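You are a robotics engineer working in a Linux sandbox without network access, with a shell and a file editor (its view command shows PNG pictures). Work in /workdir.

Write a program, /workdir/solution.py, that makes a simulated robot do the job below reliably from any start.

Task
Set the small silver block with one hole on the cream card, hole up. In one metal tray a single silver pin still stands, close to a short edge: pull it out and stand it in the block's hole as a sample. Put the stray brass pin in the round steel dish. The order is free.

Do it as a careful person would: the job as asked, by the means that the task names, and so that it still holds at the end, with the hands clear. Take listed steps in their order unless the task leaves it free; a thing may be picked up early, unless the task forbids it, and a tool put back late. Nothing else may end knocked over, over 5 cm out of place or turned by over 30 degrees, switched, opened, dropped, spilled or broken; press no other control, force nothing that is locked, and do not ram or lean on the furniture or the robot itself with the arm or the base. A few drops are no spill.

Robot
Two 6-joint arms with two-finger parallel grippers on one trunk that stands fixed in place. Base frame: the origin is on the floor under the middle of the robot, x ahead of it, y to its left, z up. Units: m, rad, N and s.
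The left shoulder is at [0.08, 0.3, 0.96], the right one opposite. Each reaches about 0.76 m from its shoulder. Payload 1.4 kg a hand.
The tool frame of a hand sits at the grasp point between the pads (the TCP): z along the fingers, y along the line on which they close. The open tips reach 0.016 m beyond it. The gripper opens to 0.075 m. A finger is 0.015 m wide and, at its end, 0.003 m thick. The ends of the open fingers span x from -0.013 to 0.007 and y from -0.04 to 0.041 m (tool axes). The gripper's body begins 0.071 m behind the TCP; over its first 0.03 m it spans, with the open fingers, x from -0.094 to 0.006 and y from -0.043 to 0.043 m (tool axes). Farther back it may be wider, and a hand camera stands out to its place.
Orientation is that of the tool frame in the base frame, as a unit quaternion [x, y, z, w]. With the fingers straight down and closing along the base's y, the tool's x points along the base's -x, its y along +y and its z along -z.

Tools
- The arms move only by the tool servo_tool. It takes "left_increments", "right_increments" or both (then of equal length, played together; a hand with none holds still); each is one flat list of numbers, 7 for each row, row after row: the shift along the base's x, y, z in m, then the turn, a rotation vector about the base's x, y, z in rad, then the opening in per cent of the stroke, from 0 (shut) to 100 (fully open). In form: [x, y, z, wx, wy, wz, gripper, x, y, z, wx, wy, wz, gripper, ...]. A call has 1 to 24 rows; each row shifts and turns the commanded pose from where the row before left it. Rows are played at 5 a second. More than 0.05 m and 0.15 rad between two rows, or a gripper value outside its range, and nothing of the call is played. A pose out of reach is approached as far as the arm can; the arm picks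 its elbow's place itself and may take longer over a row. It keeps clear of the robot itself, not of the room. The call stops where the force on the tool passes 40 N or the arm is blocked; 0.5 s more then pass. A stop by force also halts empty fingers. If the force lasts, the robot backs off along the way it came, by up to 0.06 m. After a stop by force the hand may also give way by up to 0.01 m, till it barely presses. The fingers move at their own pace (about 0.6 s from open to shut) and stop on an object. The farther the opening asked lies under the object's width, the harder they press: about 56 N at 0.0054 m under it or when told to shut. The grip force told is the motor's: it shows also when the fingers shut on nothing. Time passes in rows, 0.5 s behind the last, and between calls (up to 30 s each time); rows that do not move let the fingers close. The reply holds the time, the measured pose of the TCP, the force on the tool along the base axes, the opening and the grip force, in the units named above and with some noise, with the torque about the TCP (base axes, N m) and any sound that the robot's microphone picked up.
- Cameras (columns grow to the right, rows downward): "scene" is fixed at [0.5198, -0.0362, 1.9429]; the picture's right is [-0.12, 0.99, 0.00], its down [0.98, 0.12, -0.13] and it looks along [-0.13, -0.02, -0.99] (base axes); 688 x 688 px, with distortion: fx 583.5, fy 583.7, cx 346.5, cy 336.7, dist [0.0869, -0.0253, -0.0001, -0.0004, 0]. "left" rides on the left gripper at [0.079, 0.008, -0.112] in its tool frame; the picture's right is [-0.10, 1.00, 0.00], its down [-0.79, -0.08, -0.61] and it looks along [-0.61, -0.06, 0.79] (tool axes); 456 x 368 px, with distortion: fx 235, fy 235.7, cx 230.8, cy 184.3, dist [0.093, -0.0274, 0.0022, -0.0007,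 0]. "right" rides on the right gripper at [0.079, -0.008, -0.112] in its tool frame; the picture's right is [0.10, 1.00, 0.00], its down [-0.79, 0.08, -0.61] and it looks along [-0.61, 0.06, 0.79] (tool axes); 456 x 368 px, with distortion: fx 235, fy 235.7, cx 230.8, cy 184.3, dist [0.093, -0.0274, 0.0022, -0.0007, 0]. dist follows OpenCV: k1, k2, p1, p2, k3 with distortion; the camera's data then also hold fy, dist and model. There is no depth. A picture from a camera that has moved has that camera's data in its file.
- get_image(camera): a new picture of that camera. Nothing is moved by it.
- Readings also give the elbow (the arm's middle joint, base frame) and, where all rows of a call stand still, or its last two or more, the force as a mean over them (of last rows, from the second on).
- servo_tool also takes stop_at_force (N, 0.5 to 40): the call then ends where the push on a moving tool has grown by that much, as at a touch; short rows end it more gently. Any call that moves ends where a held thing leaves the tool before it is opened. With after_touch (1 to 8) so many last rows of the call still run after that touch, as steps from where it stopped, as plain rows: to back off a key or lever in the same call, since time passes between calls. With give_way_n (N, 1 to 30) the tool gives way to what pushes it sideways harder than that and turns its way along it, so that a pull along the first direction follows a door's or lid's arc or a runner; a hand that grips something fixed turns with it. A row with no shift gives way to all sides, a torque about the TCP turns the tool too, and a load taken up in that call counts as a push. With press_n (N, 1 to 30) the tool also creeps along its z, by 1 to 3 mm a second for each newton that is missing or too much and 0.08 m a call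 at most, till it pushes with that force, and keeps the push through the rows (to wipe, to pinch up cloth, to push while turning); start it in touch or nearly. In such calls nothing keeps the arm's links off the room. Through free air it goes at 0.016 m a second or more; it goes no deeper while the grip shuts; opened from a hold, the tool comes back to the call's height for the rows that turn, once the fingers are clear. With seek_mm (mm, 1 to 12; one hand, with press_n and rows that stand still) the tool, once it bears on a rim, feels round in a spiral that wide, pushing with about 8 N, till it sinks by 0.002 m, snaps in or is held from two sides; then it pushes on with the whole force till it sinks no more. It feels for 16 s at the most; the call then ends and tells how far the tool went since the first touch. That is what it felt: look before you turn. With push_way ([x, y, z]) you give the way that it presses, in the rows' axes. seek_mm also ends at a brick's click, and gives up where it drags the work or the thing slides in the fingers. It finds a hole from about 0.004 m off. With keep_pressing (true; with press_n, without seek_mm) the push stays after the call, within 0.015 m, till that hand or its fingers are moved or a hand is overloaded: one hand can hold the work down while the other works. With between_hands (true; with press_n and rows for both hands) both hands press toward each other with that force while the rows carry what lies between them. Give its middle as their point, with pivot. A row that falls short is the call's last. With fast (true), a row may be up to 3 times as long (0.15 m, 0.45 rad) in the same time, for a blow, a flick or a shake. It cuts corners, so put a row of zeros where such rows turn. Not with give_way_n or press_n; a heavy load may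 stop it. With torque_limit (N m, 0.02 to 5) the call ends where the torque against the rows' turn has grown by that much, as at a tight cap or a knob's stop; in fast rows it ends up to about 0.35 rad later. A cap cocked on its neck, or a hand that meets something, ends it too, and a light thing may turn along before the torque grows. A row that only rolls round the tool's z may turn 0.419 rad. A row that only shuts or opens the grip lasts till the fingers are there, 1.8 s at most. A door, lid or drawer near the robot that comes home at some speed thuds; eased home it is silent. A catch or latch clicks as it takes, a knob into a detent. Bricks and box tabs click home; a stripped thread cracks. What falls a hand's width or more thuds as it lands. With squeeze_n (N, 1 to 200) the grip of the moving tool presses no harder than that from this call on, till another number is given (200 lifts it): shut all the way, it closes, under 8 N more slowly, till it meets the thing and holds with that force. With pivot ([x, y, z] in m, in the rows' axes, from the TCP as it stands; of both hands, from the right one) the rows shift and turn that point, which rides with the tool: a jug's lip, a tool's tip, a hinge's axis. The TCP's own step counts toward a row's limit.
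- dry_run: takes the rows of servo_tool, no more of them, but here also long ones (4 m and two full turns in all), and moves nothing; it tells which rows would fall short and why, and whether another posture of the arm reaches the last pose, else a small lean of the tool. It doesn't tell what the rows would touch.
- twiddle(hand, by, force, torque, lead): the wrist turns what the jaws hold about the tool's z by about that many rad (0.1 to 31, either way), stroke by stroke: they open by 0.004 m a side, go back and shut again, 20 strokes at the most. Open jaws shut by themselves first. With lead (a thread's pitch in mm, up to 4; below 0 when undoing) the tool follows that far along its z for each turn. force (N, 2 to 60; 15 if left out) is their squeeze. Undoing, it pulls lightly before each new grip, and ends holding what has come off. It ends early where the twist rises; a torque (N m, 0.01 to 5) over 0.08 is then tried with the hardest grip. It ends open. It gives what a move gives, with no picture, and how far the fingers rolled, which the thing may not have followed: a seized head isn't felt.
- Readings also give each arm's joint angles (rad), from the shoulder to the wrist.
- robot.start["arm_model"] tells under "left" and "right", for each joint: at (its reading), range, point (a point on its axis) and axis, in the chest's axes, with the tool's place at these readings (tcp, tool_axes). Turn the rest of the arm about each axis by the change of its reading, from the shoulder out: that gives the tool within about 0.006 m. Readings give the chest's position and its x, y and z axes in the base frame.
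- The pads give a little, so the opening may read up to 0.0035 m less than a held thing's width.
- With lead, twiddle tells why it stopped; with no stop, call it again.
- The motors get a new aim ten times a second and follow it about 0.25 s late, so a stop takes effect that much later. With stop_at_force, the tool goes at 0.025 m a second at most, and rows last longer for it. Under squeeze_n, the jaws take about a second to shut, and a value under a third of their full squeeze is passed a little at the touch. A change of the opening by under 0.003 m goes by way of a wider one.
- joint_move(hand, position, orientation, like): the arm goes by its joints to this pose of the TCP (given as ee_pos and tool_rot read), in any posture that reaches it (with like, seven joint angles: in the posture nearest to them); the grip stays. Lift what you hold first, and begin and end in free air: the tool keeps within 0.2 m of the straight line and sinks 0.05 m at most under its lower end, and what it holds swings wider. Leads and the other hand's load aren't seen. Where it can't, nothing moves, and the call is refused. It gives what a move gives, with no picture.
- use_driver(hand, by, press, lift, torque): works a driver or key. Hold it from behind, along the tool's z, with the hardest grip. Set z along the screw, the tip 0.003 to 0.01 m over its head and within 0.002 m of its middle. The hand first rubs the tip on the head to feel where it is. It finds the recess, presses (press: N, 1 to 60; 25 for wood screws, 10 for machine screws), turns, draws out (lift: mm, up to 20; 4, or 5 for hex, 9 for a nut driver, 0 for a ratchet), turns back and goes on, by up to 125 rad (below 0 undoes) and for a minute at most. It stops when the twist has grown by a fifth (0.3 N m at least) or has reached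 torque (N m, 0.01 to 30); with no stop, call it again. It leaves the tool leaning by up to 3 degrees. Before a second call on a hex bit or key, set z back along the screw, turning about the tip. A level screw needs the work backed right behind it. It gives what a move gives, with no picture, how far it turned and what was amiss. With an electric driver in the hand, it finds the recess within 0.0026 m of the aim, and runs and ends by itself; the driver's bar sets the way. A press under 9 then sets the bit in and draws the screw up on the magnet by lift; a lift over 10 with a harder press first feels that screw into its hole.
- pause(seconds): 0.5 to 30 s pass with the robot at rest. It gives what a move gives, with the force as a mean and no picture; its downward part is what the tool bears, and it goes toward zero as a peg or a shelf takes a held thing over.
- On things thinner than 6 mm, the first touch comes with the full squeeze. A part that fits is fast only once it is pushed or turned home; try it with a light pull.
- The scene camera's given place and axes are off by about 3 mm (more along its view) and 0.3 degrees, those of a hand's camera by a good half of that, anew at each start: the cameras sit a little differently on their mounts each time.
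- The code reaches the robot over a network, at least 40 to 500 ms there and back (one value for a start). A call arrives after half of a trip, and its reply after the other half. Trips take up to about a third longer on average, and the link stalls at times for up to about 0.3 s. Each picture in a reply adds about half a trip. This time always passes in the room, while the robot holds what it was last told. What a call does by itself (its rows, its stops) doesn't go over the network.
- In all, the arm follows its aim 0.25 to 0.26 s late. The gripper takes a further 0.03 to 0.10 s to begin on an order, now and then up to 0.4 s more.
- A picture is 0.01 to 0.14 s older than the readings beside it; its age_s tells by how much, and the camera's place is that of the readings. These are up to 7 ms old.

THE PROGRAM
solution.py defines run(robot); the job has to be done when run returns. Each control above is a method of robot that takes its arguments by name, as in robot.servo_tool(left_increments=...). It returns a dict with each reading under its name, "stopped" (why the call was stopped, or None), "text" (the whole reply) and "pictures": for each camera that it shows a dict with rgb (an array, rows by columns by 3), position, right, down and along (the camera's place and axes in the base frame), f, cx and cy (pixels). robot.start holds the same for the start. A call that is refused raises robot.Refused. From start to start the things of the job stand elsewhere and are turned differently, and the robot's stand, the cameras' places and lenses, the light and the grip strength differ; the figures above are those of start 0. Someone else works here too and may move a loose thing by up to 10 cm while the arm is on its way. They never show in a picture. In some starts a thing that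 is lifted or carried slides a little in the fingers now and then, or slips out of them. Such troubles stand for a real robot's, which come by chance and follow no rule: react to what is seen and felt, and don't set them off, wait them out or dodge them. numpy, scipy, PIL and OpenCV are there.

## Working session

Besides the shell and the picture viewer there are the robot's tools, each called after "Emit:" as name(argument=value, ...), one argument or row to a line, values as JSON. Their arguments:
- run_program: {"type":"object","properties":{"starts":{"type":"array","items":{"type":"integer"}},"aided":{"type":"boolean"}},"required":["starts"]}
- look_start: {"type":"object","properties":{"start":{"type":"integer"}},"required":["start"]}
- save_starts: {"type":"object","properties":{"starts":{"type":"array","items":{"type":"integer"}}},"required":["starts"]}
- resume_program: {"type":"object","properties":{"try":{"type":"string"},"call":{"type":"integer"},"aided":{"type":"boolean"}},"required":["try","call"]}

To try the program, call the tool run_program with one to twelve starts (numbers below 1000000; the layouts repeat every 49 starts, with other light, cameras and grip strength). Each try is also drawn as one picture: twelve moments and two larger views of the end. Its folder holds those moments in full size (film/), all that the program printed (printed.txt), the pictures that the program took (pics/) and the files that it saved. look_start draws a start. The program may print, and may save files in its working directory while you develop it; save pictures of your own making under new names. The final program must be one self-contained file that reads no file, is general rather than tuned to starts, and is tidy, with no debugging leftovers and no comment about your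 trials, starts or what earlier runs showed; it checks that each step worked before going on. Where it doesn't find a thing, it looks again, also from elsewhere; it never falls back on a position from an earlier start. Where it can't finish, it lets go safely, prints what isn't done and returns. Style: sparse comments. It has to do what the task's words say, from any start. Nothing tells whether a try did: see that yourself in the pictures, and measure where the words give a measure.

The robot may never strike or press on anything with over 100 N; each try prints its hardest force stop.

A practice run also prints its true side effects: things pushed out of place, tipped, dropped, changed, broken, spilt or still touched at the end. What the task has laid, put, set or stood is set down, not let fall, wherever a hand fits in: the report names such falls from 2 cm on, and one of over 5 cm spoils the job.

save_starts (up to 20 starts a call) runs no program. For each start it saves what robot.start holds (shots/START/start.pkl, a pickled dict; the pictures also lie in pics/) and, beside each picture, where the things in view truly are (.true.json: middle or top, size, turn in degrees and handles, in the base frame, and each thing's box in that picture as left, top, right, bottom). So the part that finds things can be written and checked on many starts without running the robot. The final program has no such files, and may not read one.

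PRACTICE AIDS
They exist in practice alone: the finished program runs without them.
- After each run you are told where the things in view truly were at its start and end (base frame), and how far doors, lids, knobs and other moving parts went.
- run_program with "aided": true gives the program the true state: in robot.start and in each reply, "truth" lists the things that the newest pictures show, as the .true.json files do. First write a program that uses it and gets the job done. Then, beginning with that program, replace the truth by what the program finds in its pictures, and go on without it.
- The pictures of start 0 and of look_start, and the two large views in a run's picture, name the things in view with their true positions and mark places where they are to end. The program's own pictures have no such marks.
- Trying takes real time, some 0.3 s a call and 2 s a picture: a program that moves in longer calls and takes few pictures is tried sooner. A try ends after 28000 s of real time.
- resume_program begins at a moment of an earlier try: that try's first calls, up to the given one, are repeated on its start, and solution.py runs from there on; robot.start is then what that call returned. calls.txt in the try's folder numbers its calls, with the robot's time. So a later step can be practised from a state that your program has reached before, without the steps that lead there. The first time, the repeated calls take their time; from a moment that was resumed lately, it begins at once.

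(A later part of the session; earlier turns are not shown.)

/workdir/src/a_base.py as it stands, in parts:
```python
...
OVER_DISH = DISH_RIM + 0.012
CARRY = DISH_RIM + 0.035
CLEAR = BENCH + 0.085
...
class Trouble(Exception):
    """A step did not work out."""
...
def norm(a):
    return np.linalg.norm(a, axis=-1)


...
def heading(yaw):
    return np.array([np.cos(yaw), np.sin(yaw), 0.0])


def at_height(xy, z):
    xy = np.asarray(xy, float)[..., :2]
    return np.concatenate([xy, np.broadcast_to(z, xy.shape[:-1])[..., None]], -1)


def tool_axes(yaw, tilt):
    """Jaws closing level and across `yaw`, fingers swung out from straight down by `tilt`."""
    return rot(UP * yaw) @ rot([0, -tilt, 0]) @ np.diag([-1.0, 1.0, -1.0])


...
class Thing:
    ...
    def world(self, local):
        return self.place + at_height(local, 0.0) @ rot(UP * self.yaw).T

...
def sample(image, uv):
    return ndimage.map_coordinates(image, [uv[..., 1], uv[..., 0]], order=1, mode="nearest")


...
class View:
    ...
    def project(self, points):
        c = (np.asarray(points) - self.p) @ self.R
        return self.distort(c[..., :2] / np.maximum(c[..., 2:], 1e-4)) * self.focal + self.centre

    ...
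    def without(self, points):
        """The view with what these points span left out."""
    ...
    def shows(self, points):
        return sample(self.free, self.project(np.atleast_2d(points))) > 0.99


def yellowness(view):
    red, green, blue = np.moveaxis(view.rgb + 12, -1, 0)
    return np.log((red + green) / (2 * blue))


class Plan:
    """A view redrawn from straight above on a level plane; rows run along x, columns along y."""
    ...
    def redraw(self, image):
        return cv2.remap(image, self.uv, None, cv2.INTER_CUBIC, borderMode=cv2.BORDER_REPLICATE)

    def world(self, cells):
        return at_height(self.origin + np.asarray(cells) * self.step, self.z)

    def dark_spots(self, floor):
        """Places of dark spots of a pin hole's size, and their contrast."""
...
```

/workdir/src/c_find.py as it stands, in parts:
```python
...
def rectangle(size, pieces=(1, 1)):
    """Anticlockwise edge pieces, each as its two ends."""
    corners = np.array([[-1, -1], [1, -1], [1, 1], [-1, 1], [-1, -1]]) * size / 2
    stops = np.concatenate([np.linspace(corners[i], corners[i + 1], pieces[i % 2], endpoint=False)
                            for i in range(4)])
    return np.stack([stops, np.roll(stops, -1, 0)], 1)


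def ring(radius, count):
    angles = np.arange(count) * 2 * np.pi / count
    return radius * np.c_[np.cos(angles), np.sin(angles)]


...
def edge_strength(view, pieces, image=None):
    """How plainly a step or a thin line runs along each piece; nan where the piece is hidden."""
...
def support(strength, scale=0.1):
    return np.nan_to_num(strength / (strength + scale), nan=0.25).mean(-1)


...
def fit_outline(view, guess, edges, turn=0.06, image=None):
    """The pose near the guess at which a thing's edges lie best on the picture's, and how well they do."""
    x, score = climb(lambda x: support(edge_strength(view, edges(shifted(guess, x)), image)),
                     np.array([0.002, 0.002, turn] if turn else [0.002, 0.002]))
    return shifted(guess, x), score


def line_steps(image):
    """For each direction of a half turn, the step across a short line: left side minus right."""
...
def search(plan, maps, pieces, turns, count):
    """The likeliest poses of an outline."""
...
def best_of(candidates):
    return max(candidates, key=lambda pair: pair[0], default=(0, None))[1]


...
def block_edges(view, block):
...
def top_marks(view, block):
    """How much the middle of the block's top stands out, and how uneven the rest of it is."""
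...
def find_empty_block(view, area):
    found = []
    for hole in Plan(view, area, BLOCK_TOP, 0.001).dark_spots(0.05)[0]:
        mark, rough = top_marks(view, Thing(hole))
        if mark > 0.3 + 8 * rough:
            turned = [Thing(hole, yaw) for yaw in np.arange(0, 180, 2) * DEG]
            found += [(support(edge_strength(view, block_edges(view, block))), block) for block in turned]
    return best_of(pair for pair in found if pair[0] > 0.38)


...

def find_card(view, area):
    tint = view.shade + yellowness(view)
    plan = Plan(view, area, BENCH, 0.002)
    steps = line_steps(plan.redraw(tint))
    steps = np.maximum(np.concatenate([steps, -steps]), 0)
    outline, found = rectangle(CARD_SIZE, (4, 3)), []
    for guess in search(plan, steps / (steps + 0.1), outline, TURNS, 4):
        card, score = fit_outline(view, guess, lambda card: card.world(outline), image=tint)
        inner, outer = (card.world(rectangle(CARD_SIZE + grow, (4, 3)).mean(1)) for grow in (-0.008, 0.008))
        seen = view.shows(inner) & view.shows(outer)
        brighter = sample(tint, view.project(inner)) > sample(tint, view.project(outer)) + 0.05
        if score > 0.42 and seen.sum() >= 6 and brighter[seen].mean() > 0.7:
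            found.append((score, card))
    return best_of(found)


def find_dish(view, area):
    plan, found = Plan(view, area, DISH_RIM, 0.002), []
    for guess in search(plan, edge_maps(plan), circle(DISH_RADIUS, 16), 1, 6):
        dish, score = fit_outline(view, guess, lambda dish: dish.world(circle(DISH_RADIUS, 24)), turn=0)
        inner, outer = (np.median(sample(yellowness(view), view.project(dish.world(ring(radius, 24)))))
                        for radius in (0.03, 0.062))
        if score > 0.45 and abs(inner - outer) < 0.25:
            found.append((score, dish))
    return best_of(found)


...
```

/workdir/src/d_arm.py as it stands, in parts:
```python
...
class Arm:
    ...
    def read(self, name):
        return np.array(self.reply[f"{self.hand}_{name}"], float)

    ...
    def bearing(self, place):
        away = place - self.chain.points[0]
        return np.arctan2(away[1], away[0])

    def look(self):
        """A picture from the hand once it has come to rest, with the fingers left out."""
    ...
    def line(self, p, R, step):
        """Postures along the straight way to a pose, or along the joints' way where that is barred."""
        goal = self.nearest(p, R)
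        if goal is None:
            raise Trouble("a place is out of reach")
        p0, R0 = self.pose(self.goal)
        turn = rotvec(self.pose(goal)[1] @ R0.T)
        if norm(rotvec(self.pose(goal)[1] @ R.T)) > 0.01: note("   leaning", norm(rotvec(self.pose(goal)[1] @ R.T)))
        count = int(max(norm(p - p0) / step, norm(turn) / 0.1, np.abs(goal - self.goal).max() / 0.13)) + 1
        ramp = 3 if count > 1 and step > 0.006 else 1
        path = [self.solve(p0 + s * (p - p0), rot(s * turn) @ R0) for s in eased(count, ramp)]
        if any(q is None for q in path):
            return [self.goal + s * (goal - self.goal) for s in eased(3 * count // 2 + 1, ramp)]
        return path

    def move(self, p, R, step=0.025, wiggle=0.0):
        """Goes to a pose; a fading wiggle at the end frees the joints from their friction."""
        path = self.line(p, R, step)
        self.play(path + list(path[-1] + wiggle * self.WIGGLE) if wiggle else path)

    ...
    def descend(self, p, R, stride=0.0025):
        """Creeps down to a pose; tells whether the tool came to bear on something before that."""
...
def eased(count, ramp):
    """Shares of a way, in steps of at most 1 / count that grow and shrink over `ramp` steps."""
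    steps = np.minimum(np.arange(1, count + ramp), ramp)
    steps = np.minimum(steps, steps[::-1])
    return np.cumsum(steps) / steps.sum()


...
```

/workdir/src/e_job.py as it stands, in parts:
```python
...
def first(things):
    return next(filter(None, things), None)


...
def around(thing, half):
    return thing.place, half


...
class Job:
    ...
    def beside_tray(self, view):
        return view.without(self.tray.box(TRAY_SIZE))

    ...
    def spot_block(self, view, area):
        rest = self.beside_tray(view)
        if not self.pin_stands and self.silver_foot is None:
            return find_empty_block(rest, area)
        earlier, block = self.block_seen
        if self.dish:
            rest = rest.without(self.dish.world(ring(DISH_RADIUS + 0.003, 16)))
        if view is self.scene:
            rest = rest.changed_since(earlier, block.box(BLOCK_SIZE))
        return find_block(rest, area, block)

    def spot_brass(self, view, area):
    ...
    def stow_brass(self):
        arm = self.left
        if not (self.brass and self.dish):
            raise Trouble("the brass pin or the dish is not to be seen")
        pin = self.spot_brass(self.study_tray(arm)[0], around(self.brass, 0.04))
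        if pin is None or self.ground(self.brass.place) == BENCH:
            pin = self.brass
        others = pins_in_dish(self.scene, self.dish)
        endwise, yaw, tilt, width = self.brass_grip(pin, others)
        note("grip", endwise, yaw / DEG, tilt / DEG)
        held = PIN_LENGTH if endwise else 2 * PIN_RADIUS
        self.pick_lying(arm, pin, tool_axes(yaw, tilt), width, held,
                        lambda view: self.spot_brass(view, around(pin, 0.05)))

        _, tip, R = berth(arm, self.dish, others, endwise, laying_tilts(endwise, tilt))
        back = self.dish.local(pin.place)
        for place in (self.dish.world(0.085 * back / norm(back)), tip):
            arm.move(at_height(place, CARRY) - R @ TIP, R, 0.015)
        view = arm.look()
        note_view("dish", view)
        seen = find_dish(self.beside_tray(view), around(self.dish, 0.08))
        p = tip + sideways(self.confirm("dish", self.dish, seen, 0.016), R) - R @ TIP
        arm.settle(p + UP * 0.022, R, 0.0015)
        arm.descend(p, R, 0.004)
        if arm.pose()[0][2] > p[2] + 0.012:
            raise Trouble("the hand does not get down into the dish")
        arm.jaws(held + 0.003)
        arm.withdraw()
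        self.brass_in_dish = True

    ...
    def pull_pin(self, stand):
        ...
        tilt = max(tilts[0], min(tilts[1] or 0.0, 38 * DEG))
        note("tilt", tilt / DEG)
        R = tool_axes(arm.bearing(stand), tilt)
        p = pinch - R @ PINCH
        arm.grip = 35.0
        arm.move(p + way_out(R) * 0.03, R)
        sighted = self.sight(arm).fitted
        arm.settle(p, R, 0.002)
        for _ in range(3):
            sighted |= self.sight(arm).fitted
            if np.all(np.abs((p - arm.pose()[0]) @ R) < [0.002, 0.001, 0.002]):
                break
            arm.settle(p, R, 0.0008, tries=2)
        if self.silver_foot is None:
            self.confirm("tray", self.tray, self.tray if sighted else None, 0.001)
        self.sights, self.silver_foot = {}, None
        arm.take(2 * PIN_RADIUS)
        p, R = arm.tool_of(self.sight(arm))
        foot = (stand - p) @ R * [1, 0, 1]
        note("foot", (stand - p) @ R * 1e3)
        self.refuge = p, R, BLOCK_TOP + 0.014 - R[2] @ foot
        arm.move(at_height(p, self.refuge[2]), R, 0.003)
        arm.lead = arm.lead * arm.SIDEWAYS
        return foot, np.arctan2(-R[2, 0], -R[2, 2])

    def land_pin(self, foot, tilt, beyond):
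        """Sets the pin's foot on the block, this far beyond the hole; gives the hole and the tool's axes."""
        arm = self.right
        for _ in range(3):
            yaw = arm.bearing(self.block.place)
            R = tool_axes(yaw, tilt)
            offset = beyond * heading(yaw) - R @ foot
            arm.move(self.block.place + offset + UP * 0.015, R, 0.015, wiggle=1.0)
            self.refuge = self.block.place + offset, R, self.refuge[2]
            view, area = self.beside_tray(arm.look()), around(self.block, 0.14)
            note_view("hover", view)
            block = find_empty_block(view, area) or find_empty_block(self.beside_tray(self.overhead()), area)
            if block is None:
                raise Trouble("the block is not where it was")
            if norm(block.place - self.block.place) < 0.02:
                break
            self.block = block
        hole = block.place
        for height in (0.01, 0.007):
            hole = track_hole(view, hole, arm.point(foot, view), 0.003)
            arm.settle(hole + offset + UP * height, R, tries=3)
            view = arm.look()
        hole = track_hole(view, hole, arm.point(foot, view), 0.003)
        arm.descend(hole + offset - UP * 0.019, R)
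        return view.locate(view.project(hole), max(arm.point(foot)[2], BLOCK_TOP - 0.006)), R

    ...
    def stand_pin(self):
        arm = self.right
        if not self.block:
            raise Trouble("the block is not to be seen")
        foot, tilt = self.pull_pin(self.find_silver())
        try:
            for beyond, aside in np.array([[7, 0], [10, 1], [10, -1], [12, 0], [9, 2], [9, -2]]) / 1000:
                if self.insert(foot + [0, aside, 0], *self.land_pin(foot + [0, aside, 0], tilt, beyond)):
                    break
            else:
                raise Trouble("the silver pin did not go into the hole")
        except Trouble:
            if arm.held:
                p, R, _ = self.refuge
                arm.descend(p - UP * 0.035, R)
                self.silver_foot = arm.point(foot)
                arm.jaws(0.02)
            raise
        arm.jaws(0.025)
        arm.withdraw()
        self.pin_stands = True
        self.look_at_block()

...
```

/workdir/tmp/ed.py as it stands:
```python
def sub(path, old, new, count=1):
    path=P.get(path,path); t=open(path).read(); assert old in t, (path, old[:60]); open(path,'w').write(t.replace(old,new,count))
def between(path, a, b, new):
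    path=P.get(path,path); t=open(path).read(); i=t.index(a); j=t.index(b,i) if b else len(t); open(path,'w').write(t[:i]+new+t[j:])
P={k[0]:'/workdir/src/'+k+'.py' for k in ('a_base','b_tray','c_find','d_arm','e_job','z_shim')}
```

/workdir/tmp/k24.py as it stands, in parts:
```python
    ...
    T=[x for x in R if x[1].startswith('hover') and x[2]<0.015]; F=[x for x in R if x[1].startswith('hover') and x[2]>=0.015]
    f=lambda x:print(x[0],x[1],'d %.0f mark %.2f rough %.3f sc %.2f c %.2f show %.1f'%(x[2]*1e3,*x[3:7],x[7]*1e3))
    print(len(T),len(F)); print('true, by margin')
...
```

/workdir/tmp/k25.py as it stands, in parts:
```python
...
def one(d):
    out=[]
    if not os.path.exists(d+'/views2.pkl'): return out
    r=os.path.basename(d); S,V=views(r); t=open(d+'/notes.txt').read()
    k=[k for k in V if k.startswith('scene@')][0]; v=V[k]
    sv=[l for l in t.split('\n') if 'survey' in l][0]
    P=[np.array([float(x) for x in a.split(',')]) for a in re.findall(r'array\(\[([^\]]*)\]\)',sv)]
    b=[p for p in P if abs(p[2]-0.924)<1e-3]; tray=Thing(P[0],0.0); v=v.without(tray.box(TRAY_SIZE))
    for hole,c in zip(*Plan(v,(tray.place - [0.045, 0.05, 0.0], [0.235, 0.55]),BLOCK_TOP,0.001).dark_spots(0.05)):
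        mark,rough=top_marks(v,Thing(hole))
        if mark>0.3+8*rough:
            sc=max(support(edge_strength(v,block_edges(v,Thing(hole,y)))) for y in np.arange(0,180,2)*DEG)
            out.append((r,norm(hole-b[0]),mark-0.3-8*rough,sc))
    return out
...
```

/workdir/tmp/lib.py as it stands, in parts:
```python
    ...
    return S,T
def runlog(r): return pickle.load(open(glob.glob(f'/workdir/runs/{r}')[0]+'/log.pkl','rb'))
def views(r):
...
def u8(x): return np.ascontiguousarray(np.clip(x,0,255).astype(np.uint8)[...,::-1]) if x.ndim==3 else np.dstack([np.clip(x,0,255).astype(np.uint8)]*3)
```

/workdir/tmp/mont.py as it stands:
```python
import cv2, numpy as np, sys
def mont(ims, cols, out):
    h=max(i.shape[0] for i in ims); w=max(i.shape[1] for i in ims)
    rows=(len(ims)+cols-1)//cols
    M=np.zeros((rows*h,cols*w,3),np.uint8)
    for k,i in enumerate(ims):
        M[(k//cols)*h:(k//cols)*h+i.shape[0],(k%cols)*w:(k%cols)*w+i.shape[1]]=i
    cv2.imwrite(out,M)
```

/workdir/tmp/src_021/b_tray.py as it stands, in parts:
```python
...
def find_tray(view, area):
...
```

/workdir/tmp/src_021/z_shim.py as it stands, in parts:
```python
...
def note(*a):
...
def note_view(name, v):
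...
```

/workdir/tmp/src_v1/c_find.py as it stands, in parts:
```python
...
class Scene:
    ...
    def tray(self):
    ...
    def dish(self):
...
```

View /workdir/tmp/m.png

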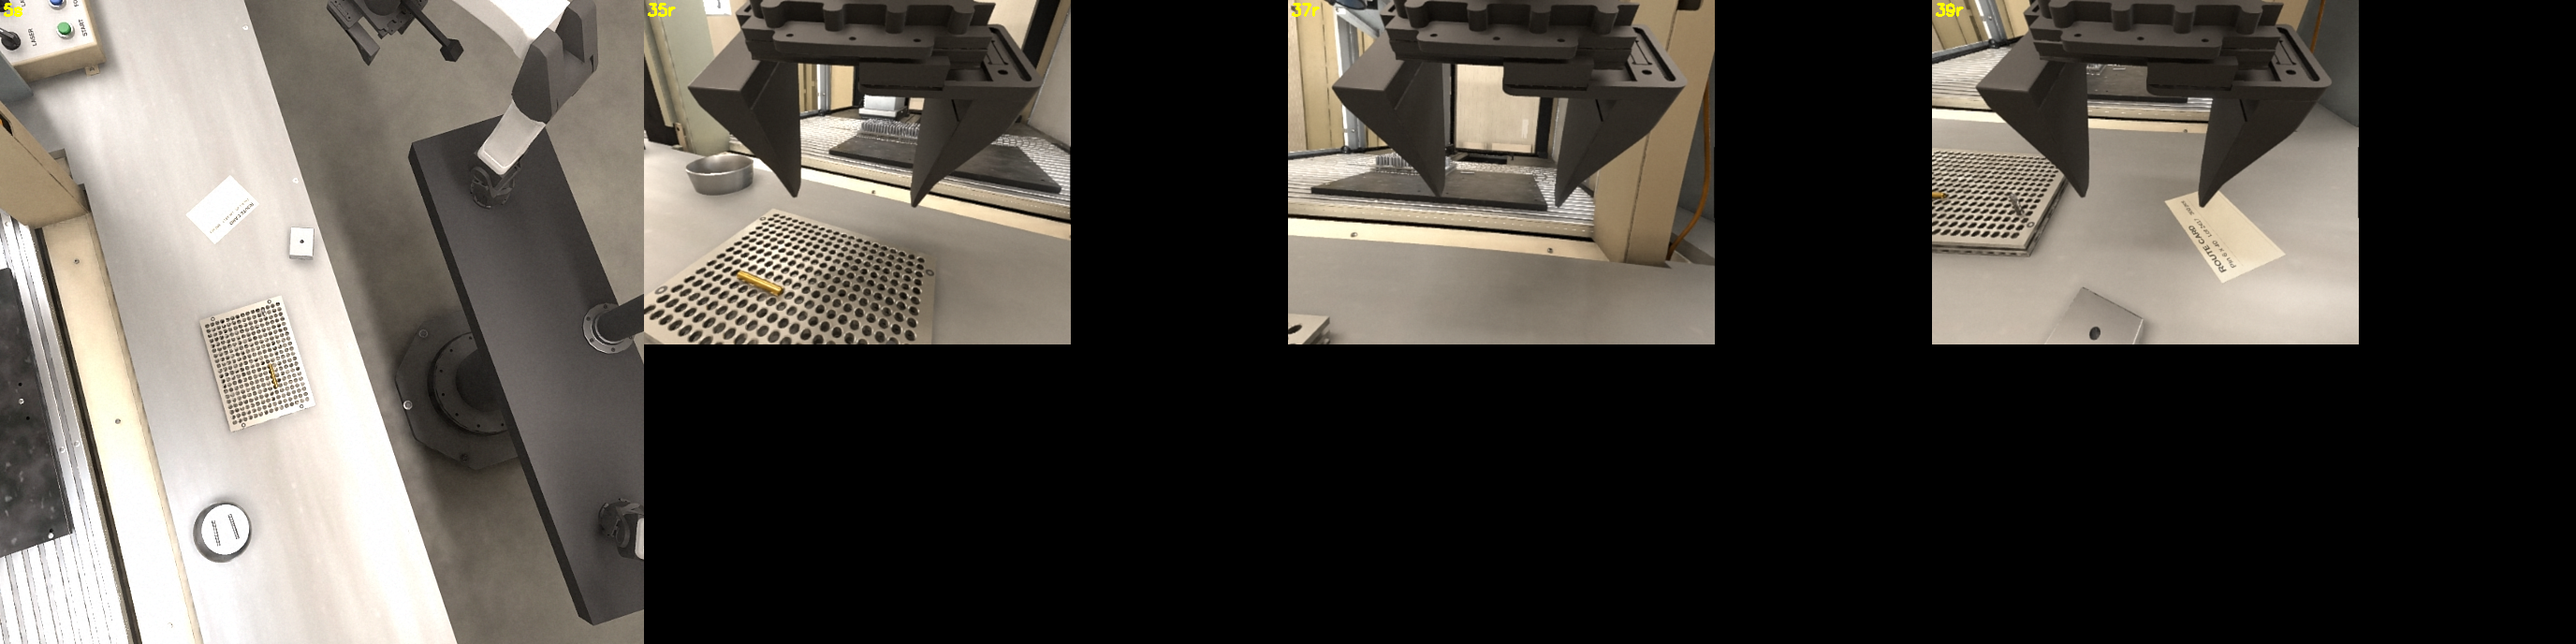

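```bash
cd /workdir/tmp; cat > k26.py <<'E'
from lib import *
import re,os
ims=[]
for r in ['020_start131','019_start111','015_start104','019_start113']:
    d='/workdir/runs/'+r; S,V=views(r); t=open(d+'/notes.txt').read()
    k=[k for k in V if k.startswith('scene@')][0]; v=V[k]
    sv=[l for l in t.split('\n') if 'survey' in l][0]
    P=[np.array([float(x) for x in a.split(',')]) for a in re.findall(r'array\(\[([^\]]*)\]\)',sv)]
    b=[p for p in P if abs(p[2]-0.924)<1e-3]; tray=Thing(P[0],0.0); v=v.without(tray.box(TRAY_SIZE))
    for hole,c in zip(*Plan(v,(tray.place - [0.045, 0.05, 0.0], [0.235, 0.55]),BLOCK_TOP,0.001).dark_spots(0.05)):
        mark,rough=top_marks(v,Thing(hole))
        if mark>0.3+8*rough:
            sc,y=max((support(edge_strength(v,block_edges(v,Thing(hole,y)))),y) for y in np.arange(0,180,2)*DEG)
            if sc<0.38: continue
            e=edge_strength(v,block_edges(v,Thing(hole,y)))
            print(r,hole-tray.place,'mark %.2f rough %.3f sc %.2f c %.2f'%(mark,rough,sc,c),e)
            u=np.round(v.project(hole)).astype(int); im=np.pad(u8(v.rgb),((50,50),(50,50),(0,0)))[u[1]+10:u[1]+90,u[0]+10:u[0]+90]
            im=cv2.resize(im,None,fx=3,fy=3,interpolation=cv2.INTER_CUBIC); cv2.putText(im,r[-3:]+' %.2f'%sc,(3,16),0,.55,(0,0,255),2); ims.append(im)
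mont(ims,6,'m.png')
E
python k26.py
```

```text
020_start131 [ 0.01 -0.37  0.01] mark 1.64 rough 0.005 sc 0.70 c 0.62 [0.55 0.49 0.6  0.46 0.1  0.09 0.15 0.17]
020_start131 [-0.05  0.31  0.01] mark 1.07 rough 0.066 sc 0.64 c 0.26 [0.24 0.17 0.2  0.2  0.1  0.15 0.16 0.26]
019_start111 [0.1  0.22 0.01] mark 1.20 rough 0.101 sc 0.61 c 0.31 [0.15 0.03 0.43 0.06 0.44 0.14 0.15 0.8 ]
019_start111 [-0.02 -0.16  0.01] mark 0.76 rough 0.010 sc 0.59 c 0.25 [0.19 0.16 0.1  0.14 0.18 0.2  0.08 0.17]
019_start111 [0.09 0.25 0.01] mark 1.33 rough 0.079 sc 0.61 c 0.25 [0.04 0.06 0.28 0.2  0.12 0.29 0.19 0.69]
015_start104 [-0.06 -0.19  0.01] mark 1.34 rough 0.011 sc 0.70 c 0.55 [0.46 0.47 0.16 0.19 0.16 0.19 0.22 0.22]
015_start104 [0.09 0.26 0.01] mark 1.20 rough 0.110 sc 0.59 c 0.32 [0.08 0.13 0.15 0.24 0.08 0.08 0.44 0.2 ]
019_start113 [-0.16 -0.22  0.01] mark 0.65 rough 0.009 sc 0.45 c 0.23 [0.06 0.06 0.06 0.02 0.11 0.12 0.16 0.16]
```

View /workdir/tmp/m.png

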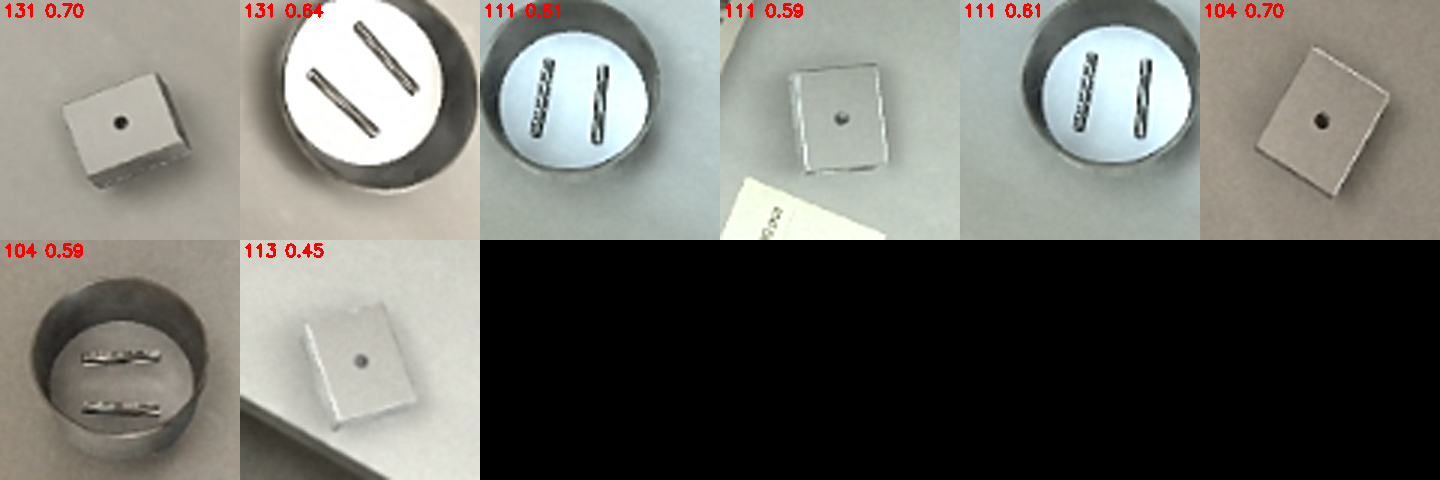

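```bash
cd /workdir/tmp; python - <<'E'
from ed import *
sub('c','''        if mark > 0.3 + 8 * rough:
            turned = [Thing(hole, yaw) for yaw in np.arange(0, 180, 2) * DEG]
            found += [(support(edge_strength(view, block_edges(view, block))), block) for block in turned]
    return best_of(pair for pair in found if pair[0] > 0.38)''','''        plain = mark - 8 * rough - 0.3
        if plain > 0:
            for block in (Thing(hole, yaw) for yaw in np.arange(0, 180, 2) * DEG):
                found.append((support(edge_strength(view, block_edges(view, block))) + 0.2 * plain, block))
    return best_of(pair for pair in found if pair[0] > 0.4)''')
sub('e','''        if not self.pin_stands and self.silver_foot is None:
            return find_empty_block(rest, area)
        earlier, block = self.block_seen
        if self.dish:
            rest = rest.without(self.dish.world(ring(DISH_RADIUS + 0.003, 16)))
''','''        if self.dish:
            rest = rest.without(self.dish.world(ring(DISH_RADIUS + 0.003, 16)))
        if not self.pin_stands and self.silver_foot is None:
            return find_empty_block(rest, area)
        earlier, block = self.block_seen
''')
E
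cat > k27.py <<'E'
from lib import *
import re
for r,key in [('023_start213','scene@5'),('023_start213','scene@394'),('023_start207','scene@286')]:
    S,V=views(r); view=V[key]; tray=find_tray(view,([0.55,0],[.3,.45])); view=view.without(tray.box(TRAY_SIZE)); area=tray.place - [0.045, 0.05, 0.0], [0.235, 0.55]
    tint = view.shade + yellowness(view)
    plan = Plan(view, area, BENCH, 0.002)
    steps = line_steps(plan.redraw(tint))
    steps = np.maximum(np.concatenate([steps, -steps]), 0)
    outline, found = rectangle(CARD_SIZE, (4, 3)), []
    for guess in search(plan, steps / (steps + 0.1), outline, TURNS, 4):
        card, score = fit_outline(view, guess, lambda card: card.world(outline), image=tint)
        inner, outer = (card.world(rectangle(CARD_SIZE + grow, (4, 3)).mean(1)) for grow in (-0.008, 0.008))
        print(r,card.place,round(score,2),sample(tint, view.project(inner)) - sample(tint, view.project(outer)))
E
python k27.py
```

```text
023_start213 [0.27 0.08 0.9 ] 0.43 [-0.01 -0.21 -0.06 -0.16  0.06  0.25  0.2   0.08 -0.08  0.01  0.07 -0.03 -0.07 -0.02]
023_start213 [0.66 0.11 0.9 ] 0.45 [-0.02 -0.45  0.64  0.34  0.12  0.8  -0.75 -1.09  0.43 -0.03 -0.01  0.02 -0.01 -0.01]
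023_start213 [0.66 0.13 0.9 ] 0.43 [ 0.34  0.83 -0.8  -0.01 -0.01 -0.01  0.   -0.01 -0.02  0.29 -0.62 -0.66  0.58  0.15]
023_start213 [0.71 0.04 0.9 ] 0.3 [-0.16  0.08 -0.01  0.   -0.01 -0.79 -0.72  0.1   0.01  0.02  0.01  0.02  0.03 -0.01]
023_start213 [0.27 0.08 0.9 ] 0.41 [-0.02 -0.12  0.01 -0.18  0.03  0.17  0.16  0.32 -0.13 -0.07 -0.   -0.03 -0.19  0.05]
023_start213 [0.66 0.11 0.9 ] 0.45 [-0.02 -0.2   0.84  0.65  0.27  0.88 -0.24 -0.84  0.74 -0.03 -0.02 -0.01  0.   -0.02]
023_start213 [0.66 0.13 0.9 ] 0.42 [-0.19  0.82 -0.67  0.01 -0.   -0.01 -0.01 -0.01 -0.04  0.51 -0.64 -0.71  0.76 -0.24]
023_start213 [0.71 0.04 0.9 ] 0.25 [-0.1   0.19 -0.01 -0.    0.69 -0.67  0.29  0.03 -0.01  0.03  0.02 -0.01  0.03  0.06]
023_start207 [ 0.66 -0.26  0.9 ] 0.54 [ 0.02  0.11  0.18  0.31  0.42  0.41  0.38  0.34  0.05 -0.08 -0.1   0.09  0.   -0.02]
023_start207 [ 0.65 -0.25  0.9 ] 0.46 [ 0.01 -0.    0.33  0.24 -0.34  0.11  0.02 -0.    0.02  0.7   0.97  0.19 -0.27  0.06]
023_start207 [ 0.66 -0.26  0.9 ] 0.54 [ 0.02  0.11  0.18  0.32  0.42  0.41  0.38  0.34  0.05 -0.09 -0.1   0.09  0.   -0.02]
023_start207 [ 0.64 -0.25  0.9 ] 0.45 [ 0.01  0.02 -0.03 -0.14  0.44  0.4   0.18  0.01  0.63  0.81 -0.08  0.01  0.1  -0.  ]
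```

```bash
cd /workdir/tmp; cat > k28.py <<'E'
from lib import *
import re,os
from multiprocessing import Pool
def cands(view, area, scale):
    tint = view.shade + yellowness(view)
    plan = Plan(view, area, BENCH, 0.002)
    steps = line_steps(plan.redraw(tint))
    steps = np.maximum(np.concatenate([steps, -steps]), 0)
    outline, found = rectangle(CARD_SIZE, (4, 3)), []
    for guess in search(plan, steps / (steps + scale), outline, TURNS, 6):
        card, score = fit_outline(view, guess, lambda card: card.world(outline), image=tint*0.1/scale)
        inner, outer = (card.world(rectangle(CARD_SIZE + grow, (8, 6)).mean(1)) for grow in (-0.007, 0.007))
        seen = view.shows(inner) & view.shows(outer)
        d = (sample(tint, view.project(inner)) - sample(tint, view.project(outer)))[seen]
        if seen.sum()>=12: found.append((card.place,score,(d>0.025).mean(),(d>0.05).mean()))
    return found
def one(d):
    if not os.path.exists(d+'/views2.pkl'): return []
    r=os.path.basename(d); S,V=views(r); t=open(d+'/notes.txt').read(); out=[]
    K=[k for k in V if k.startswith('scene@')]
    SV=[l for l in t.split('\n') if 'survey' in l and 'None' not in l]
    for k,sv in ((K[0],SV[0]),(K[-1],SV[-1])):
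        P=[np.array([float(x) for x in a.split(',')]) for a in re.findall(r'array\(\[([^\]]*)\]\)',sv)]
        tray=Thing(P[0],0.0); v=V[k].without(tray.box(TRAY_SIZE))
        out.append((r,k,[(norm(c[0]-P[2]),*c[1:]) for c in cands(v,(tray.place - [0.045, 0.05, 0.0], [0.235, 0.55]),0.04)]))
    return out
if __name__=='__main__':
    R=sum(Pool(2).map(one,sorted(glob.glob('/workdir/runs/01[5-9]_*')+glob.glob('/workdir/runs/02[0-3]_*'))),[])
    T=[];F=[]
    for r,k,C in R:
        t=[c for c in C if c[0]<0.005]
        if not t: print('MISS',r,k); continue
        t=max(t,key=lambda c:c[1]); T.append((r,k,*t)); F+=[(r,k,*c,t[1]) for c in C if c[0]>0.005]
    f=lambda x:print(x[0],x[1],np.array(x[2:]))
    print(len(T)); [f(x) for x in sorted(T,key=lambda x:x[3])[:5]]; [f(x) for x in sorted(T,key=lambda x:x[4])[:5]]
    print('false'); [f(x) for x in sorted([x for x in F if x[2]>0.05],key=lambda x:-x[4])[:6]]; [f(x) for x in sorted([x for x in F if x[4]>0.6],key=lambda x:x[6]-x[3])[:5]]
E
time python k28.py
```

```text
156
023_start213 scene@5 [0.   0.56 0.79 0.32]
023_start213 scene@401 [0.   0.64 0.89 0.61]
023_start212 scene@237 [0.   0.72 1.   1.  ]
023_start207 scene@5 [0.   0.72 0.82 0.82]
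022_start207 scene@5 [0.   0.72 0.82 0.82]
023_start213 scene@5 [0.   0.56 0.79 0.32]
022_start207 scene@5 [0.   0.72 0.82 0.82]
023_start207 scene@5 [0.   0.72 0.82 0.82]
023_start207 scene@367 [0.   0.74 0.82 0.79]
022_start207 scene@216 [0.   0.74 0.86 0.82]
false
023_start210 scene@341 [0.5  0.53 0.79 0.58 0.91]
017_start107 scene@153 [0.46 0.6  0.75 0.61 0.73]
017_start107 scene@153 [0.46 0.6  0.75 0.64 0.73]
019_start107 scene@131 [0.46 0.64 0.75 0.71 0.9 ]
019_start119 scene@5 [0.05 0.57 0.75 0.68 0.8 ]
020_start130 scene@136 [0.4  0.45 0.75 0.39 0.91]
019_start119 scene@129 [0.03 0.72 0.79 0.71 0.76]
021_start134 scene@128 [0.02 0.77 0.78 0.74 0.86]
021_start135 scene@123 [0.03 0.72 0.75 0.71 0.82]
022_start207 scene@216 [0.02 0.62 0.68 0.46 0.74]
019_start119 scene@129 [0.02 0.63 0.82 0.75 0.76]
real	0m27.550s
user	0m46.460s
sys	0m6.450s
```

```bash
cd /workdir/tmp; python - <<'E'
from ed import *
between('c','def find_card(','def find_dish(','''def find_card(view, area):
    tint = 2.5 * (view.shade + yellowness(view))
    plan = Plan(view, area, BENCH, 0.002)
    steps = line_steps(plan.redraw(tint))
    steps = np.maximum(np.concatenate([steps, -steps]), 0)
    outline, found = rectangle(CARD_SIZE, (4, 3)), []
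    for guess in search(plan, steps / (steps + 0.1), outline, TURNS, 6):
        card, score = fit_outline(view, guess, lambda card: card.world(outline), image=tint)
        inner, outer = (card.world(rectangle(CARD_SIZE + grow, (8, 6)).mean(1)) for grow in (-0.007, 0.007))
        seen = view.shows(inner) & view.shows(outer)
        brighter = sample(tint, view.project(inner)) > sample(tint, view.project(outer)) + 0.06
        if seen.sum() >= 12:
            found.append((score + brighter[seen].mean(), card))
    return best_of(pair for pair in found if pair[0] > 1.45)


''')
sub('a','CARRY = DISH_RIM + 0.035','CARRY = DISH_RIM + 0.05')
sub('e','''            arm.move(at_height(place, CARRY) - R @ TIP, R, 0.015)
''','''            arm.move(at_height(place, CARRY) - R @ TIP, R, 0.015)
        arm.move(at_height(tip, OVER_DISH + 0.014) - R @ TIP, R, 0.006)
''')
sub('d','''        if any(q is None for q in path):
            return [self.goal + s * (goal - self.goal) for s in eased(3 * count // 2 + 1, ramp)]
        return path
''','''        if any(q is None for q in path):
            path = [self.goal + s * (goal - self.goal) for s in eased(3 * count // 2 + 1, ramp)]
        if ramp > 1:
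            # A shoulder that lifts the arm trails behind, which would let the hand dip.
            for q, change in zip(path, np.diff(path, axis=0)):
                q[1] += np.clip(2 * change[1], -0.025, 0.0)
        return path
''')
between('e','''        for _ in range(3):
            yaw = arm.bearing(self.block.place)''','''        for height in (0.01, 0.007):''','''        for _ in range(3):
            yaw = arm.bearing(self.block.place)
            R = tool_axes(yaw, tilt)
            offset = beyond * heading(yaw) - R @ foot
            arm.move(self.block.place + offset + UP * 0.015, R, 0.015, wiggle=1.0)
            self.refuge = self.block.place + offset, R, self.refuge[2]
            view, area = self.beside_tray(arm.look()), around(self.block, 0.14)
            note_view("hover", view)
            block = find_empty_block(view, area)
            if block and norm(block.place - self.block.place) < 0.02:
                break
            if block is None:
                arm.move(self.block.place + offset + UP * 0.06 - 0.05 * heading(yaw), R, 0.015)
                block = first(find_empty_block(self.beside_tray(look()), area) for look in (arm.look, self.overhead))
            note("block anew", block)
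            self.block = block or self.block
        else:
            raise Trouble("the block is not where it was")
        hole = block.place
''')
sub('e','''                p, R, _ = self.refuge
                arm.descend(p - UP * 0.035, R)''','''                p, R, _ = self.refuge
                arm.move(p + UP * 0.015, R, 0.01)
                arm.descend(p - UP * 0.035, R)''')
E
cd ..; sh tmp/n.sh 023_start212 'settle|feel|seat |lying|sight' 170 240 | cut -c1-190;  grep -A22 STOPPED runs/023_start212/notes.txt | cut -c1-200 | grep -v '^left'; python tmp/show.py 023_start212 179,194,196,210,234,237 0 3 1
```

```text
[171] moving 1.056
[172] empty 0
[174] survey (([0.657, 0.014, 0.919]), (0.007)) (([0.604 , -0.368, 0.924]), (1.3)) (([0.577, -0.139, 0.9]), (0.059)) (([0.614, 0.322, 0.935]), (0)) (([0.612, 0.322, 0.903]), (-1.139))
[174] ASTRAY block [6.4 30.6 0]
[174] block grip 0.05 0.072 34
[176] moving 2.5
[177] empty 0.2
[177] confirm block [-6.6 -31.2 0]
[177] TROUBLE the block is not where it was
[179] survey (([0.657, 0.014, 0.919]), (0.007)) (([0.604 , -0.368, 0.924]), (1.3)) (([0.577, -0.139, 0.9]), (0.059)) (([0.614, 0.322, 0.935]), (0)) (([0.612, 0.322, 0.903]), (-1.137))
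[179] ASTRAY card [25.1 -36.1 0]
[179] block grip 0.05 0.072 34
[181] moving 2.2
[182] empty 0
[182] confirm block [-1.4 -0.5 0]
[188] width 49.6
[190] lifted [-1.7 -0.34 11.5]
[191] STOPPED time: 363.6
[191] TROUBLE the right hand has lost its hold
[196] survey (([0.657, 0.014, 0.919]), (0.007)) (([0.604, -0.329, 0.924]), (1.4)) (([0.577, -0.139, 0.9]), (0.059)) (([0.614, 0.322, 0.935]), (0)) (([0.612, 0.322, 0.903]), (-1.136))
[196] block grip 0.05 0.072 30
[198] empty 0
[198] confirm block [-2.2 -0.12 0]
[204] width 49.6
[206] lifted [-2.1 0.15 17]
[207] TROUBLE the right hand has lost its hold
[212] survey (([0.661, 0.032, 0.919]), (-0.05)) (([0.582, -0.158, 0.924]), (1.5)) (([0.572, -0.098 , 0.9]), (3.1)) (([0.614, 0.322, 0.935]), (0)) (([0.612, 0.322, 0.903]), (-1.139))
[212] block grip 0.05 0.072 32
[214] moving 5.5
[215] moving 5.7
[216] empty None
[216] confirm block [-0.001 0.106 0]
[220] width 49.6
[222] lifted [-1.8 -0.61 41.2]
[223] carried [-3.4 -3.5 41.8]
[226] sink [-2.8 -2.6 18.8] [2.8 4.5 -2.3]
[227] sink [-3 -2.5 18.9] [3.4 4.9 -4.9]
[228] sink [-3.5 -1.7 19] [4.4 4.7 -7.5]
[233] moving 1.174
[234] empty 0
[237] survey (([0.661, 0.033 , 0.919]), (-0.055)) (([0.571, -0.101, 0.924]), (1.9)) (([0.572, -0.096, 0.9]), (3.1)) (([0.614, 0.322, 0.935]), (0)) (([0.612, 0.322, 0.903]), (-1.132))
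[237] real time 493.5 cpu 25.3
[191] STOPPED time: 363.6
right_ee_pos: [0.6089, -0.2672, 0.9494]
right_tool_rot: [0.044, 0.956, -0.019, 0.289]
right_wrist_force: [-1.4, 0.4, -0.9]
right_moment: [0.04, 0.02, 0.04]
right_opening: 0.0
right_finger_force: 45.8
right_joint angles: [0.08, 0.773, 0.0, 0.937, 0.853, 1.677, 0.141]
right_elbow: [0.2639, -0.2839, 1.1493]
right joints allow a turn about the tool's z of: [1.92, -2.269]
chest position: [0.0, -0.0002, 0.9598]
chest axes: [[1.0, 0.0, 0.0], [0.0, 1.0, 0.0], [0.0, 0.0, 1.0]]
stopped in row 11 (right hand): the held thing left the tool; the commanded pose is now the measured one
[191] TROUBLE the right hand has lost its hold
[196] survey Thing(place=array([0.6566, 0.0143, 0.919 ]), yaw=np.float64(0.007421005520341319)) Thing(place=array([ 0.6035, -0.3289,  0.924 ]), yaw=np.float64(1.4082580613156332)) Thing(place=array([ 
```

View /workdir/tmp/m.png

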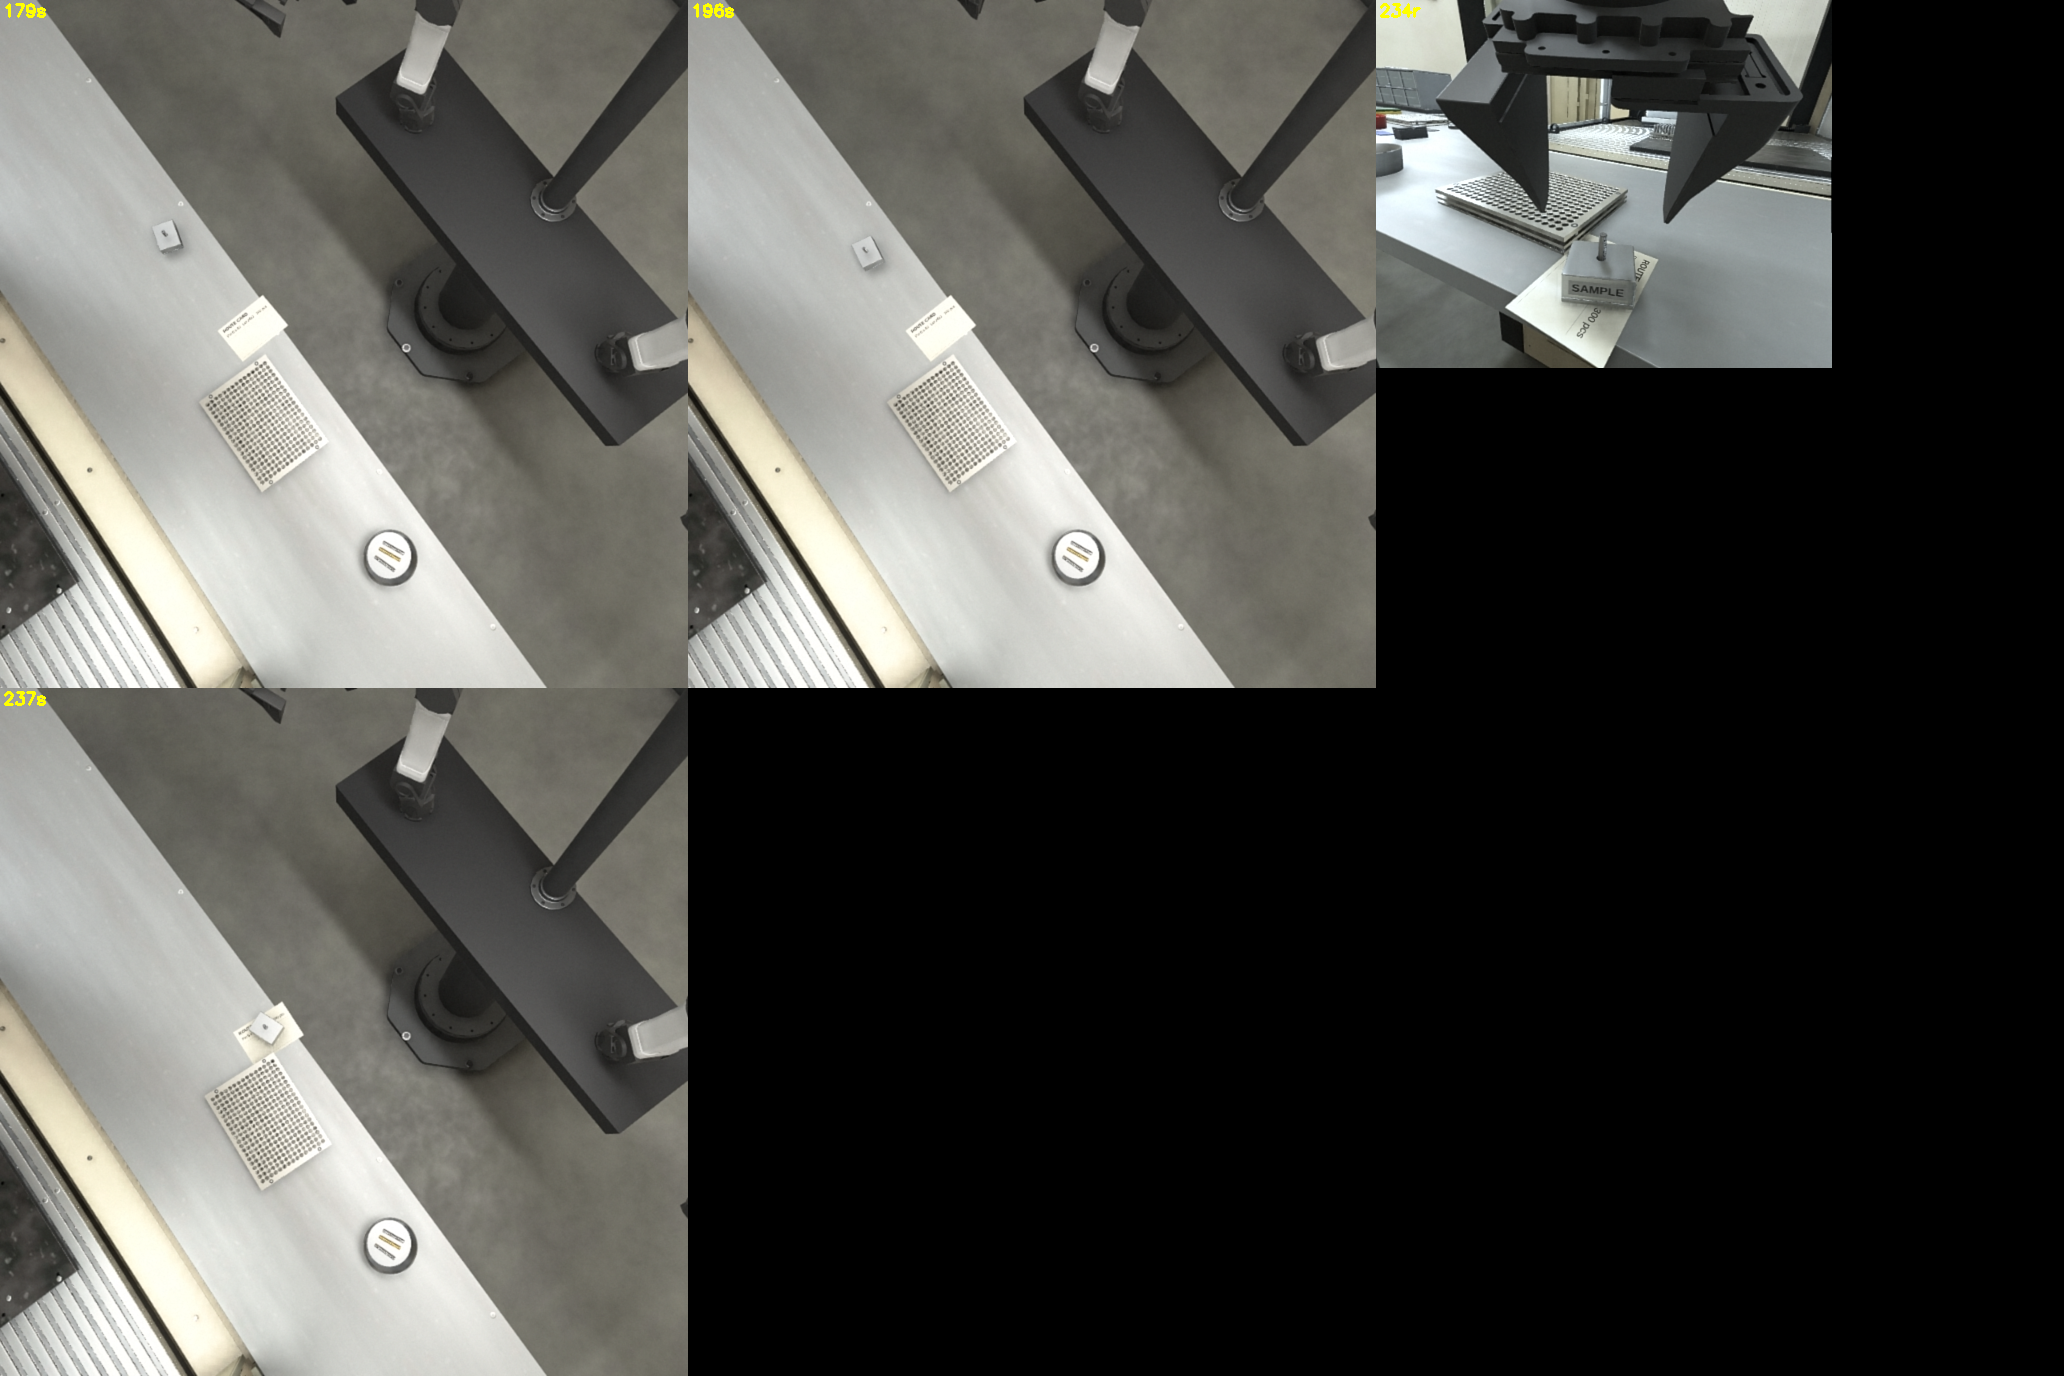

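```bash
cd /workdir/tmp; python - <<'E'
import pickle
S,L=pickle.load(open('/workdir/runs/023_start212/log.pkl','rb'))
for n in (206,207,208): r=L[n-1][2]; print(n,r['right_opening'],r['right_ee_pos'],r['right_finger_force'],r['stopped'])
E
cd ..; sh tmp/n.sh 023_start210 'lying|survey' 10 25;  sh tmp/n.sh 022_start206 'lying|survey' 10 21; python tmp/show.py 023_start210 13 26 3 1
```

```text
206 0.0496 [0.5974, -0.3196, 0.9345] 59.2 None
207 0.0048 [0.5795, -0.1502, 0.9529] 59.5 None
208 0.0147 [0.5779, -0.1461, 0.949] 0.2 None
[11] sight 250 True [-0.5 -1.4 0]
[11] grip False -69.3 36
[13] moving 1.199
[14] sight 268 True [-1.4 0.2 -1]
[14] confirm pin [-0.22 1.3 -0]
[15] settle [-0.3 -0.7 -3.3]
[16] settle [-0.1 0.3 2.7]
[17] moving 1.3
[18] sight 211 True [0.8 1.4 0.2]
[19] settle [0.5 0.9 0.3]
[20] sink [-1.6 0.1 2.2] [1.6 0 0.3]
[21] sink [-0.9 0.1 0.5] [1.4 -0 -0.3]
[22] sink [-0.6 -0.4 0.6] [1.5 0.4 -1.3]
[23] sink [-0.1 0.1 0.4] [1.3 0.1 -2.1]
[24] width 0
[24] TROUBLE the left hand has missed its grip
[11] sight 271 True [-0.8 -1.7 -0.1]
[11] grip True 0.582 42
[13] sight 294 True [1.9 3.1 0.7]
[13] confirm pin [-0.085 0.97 0]
[14] settle [0.4 0.9 -1.2]
[15] sight 245 True [-1 -1.7 -1.1]
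[16] settle [0.9 -0.8 -2.5]
[17] sink [-0.4 0 9.7] [0.9 -0.5 -5.2]
[18] sink [0.6 -0.3 9.8] [0.1 -0.2 -7.8]
[20] width 0
[20] TROUBLE the left hand has missed its grip
```

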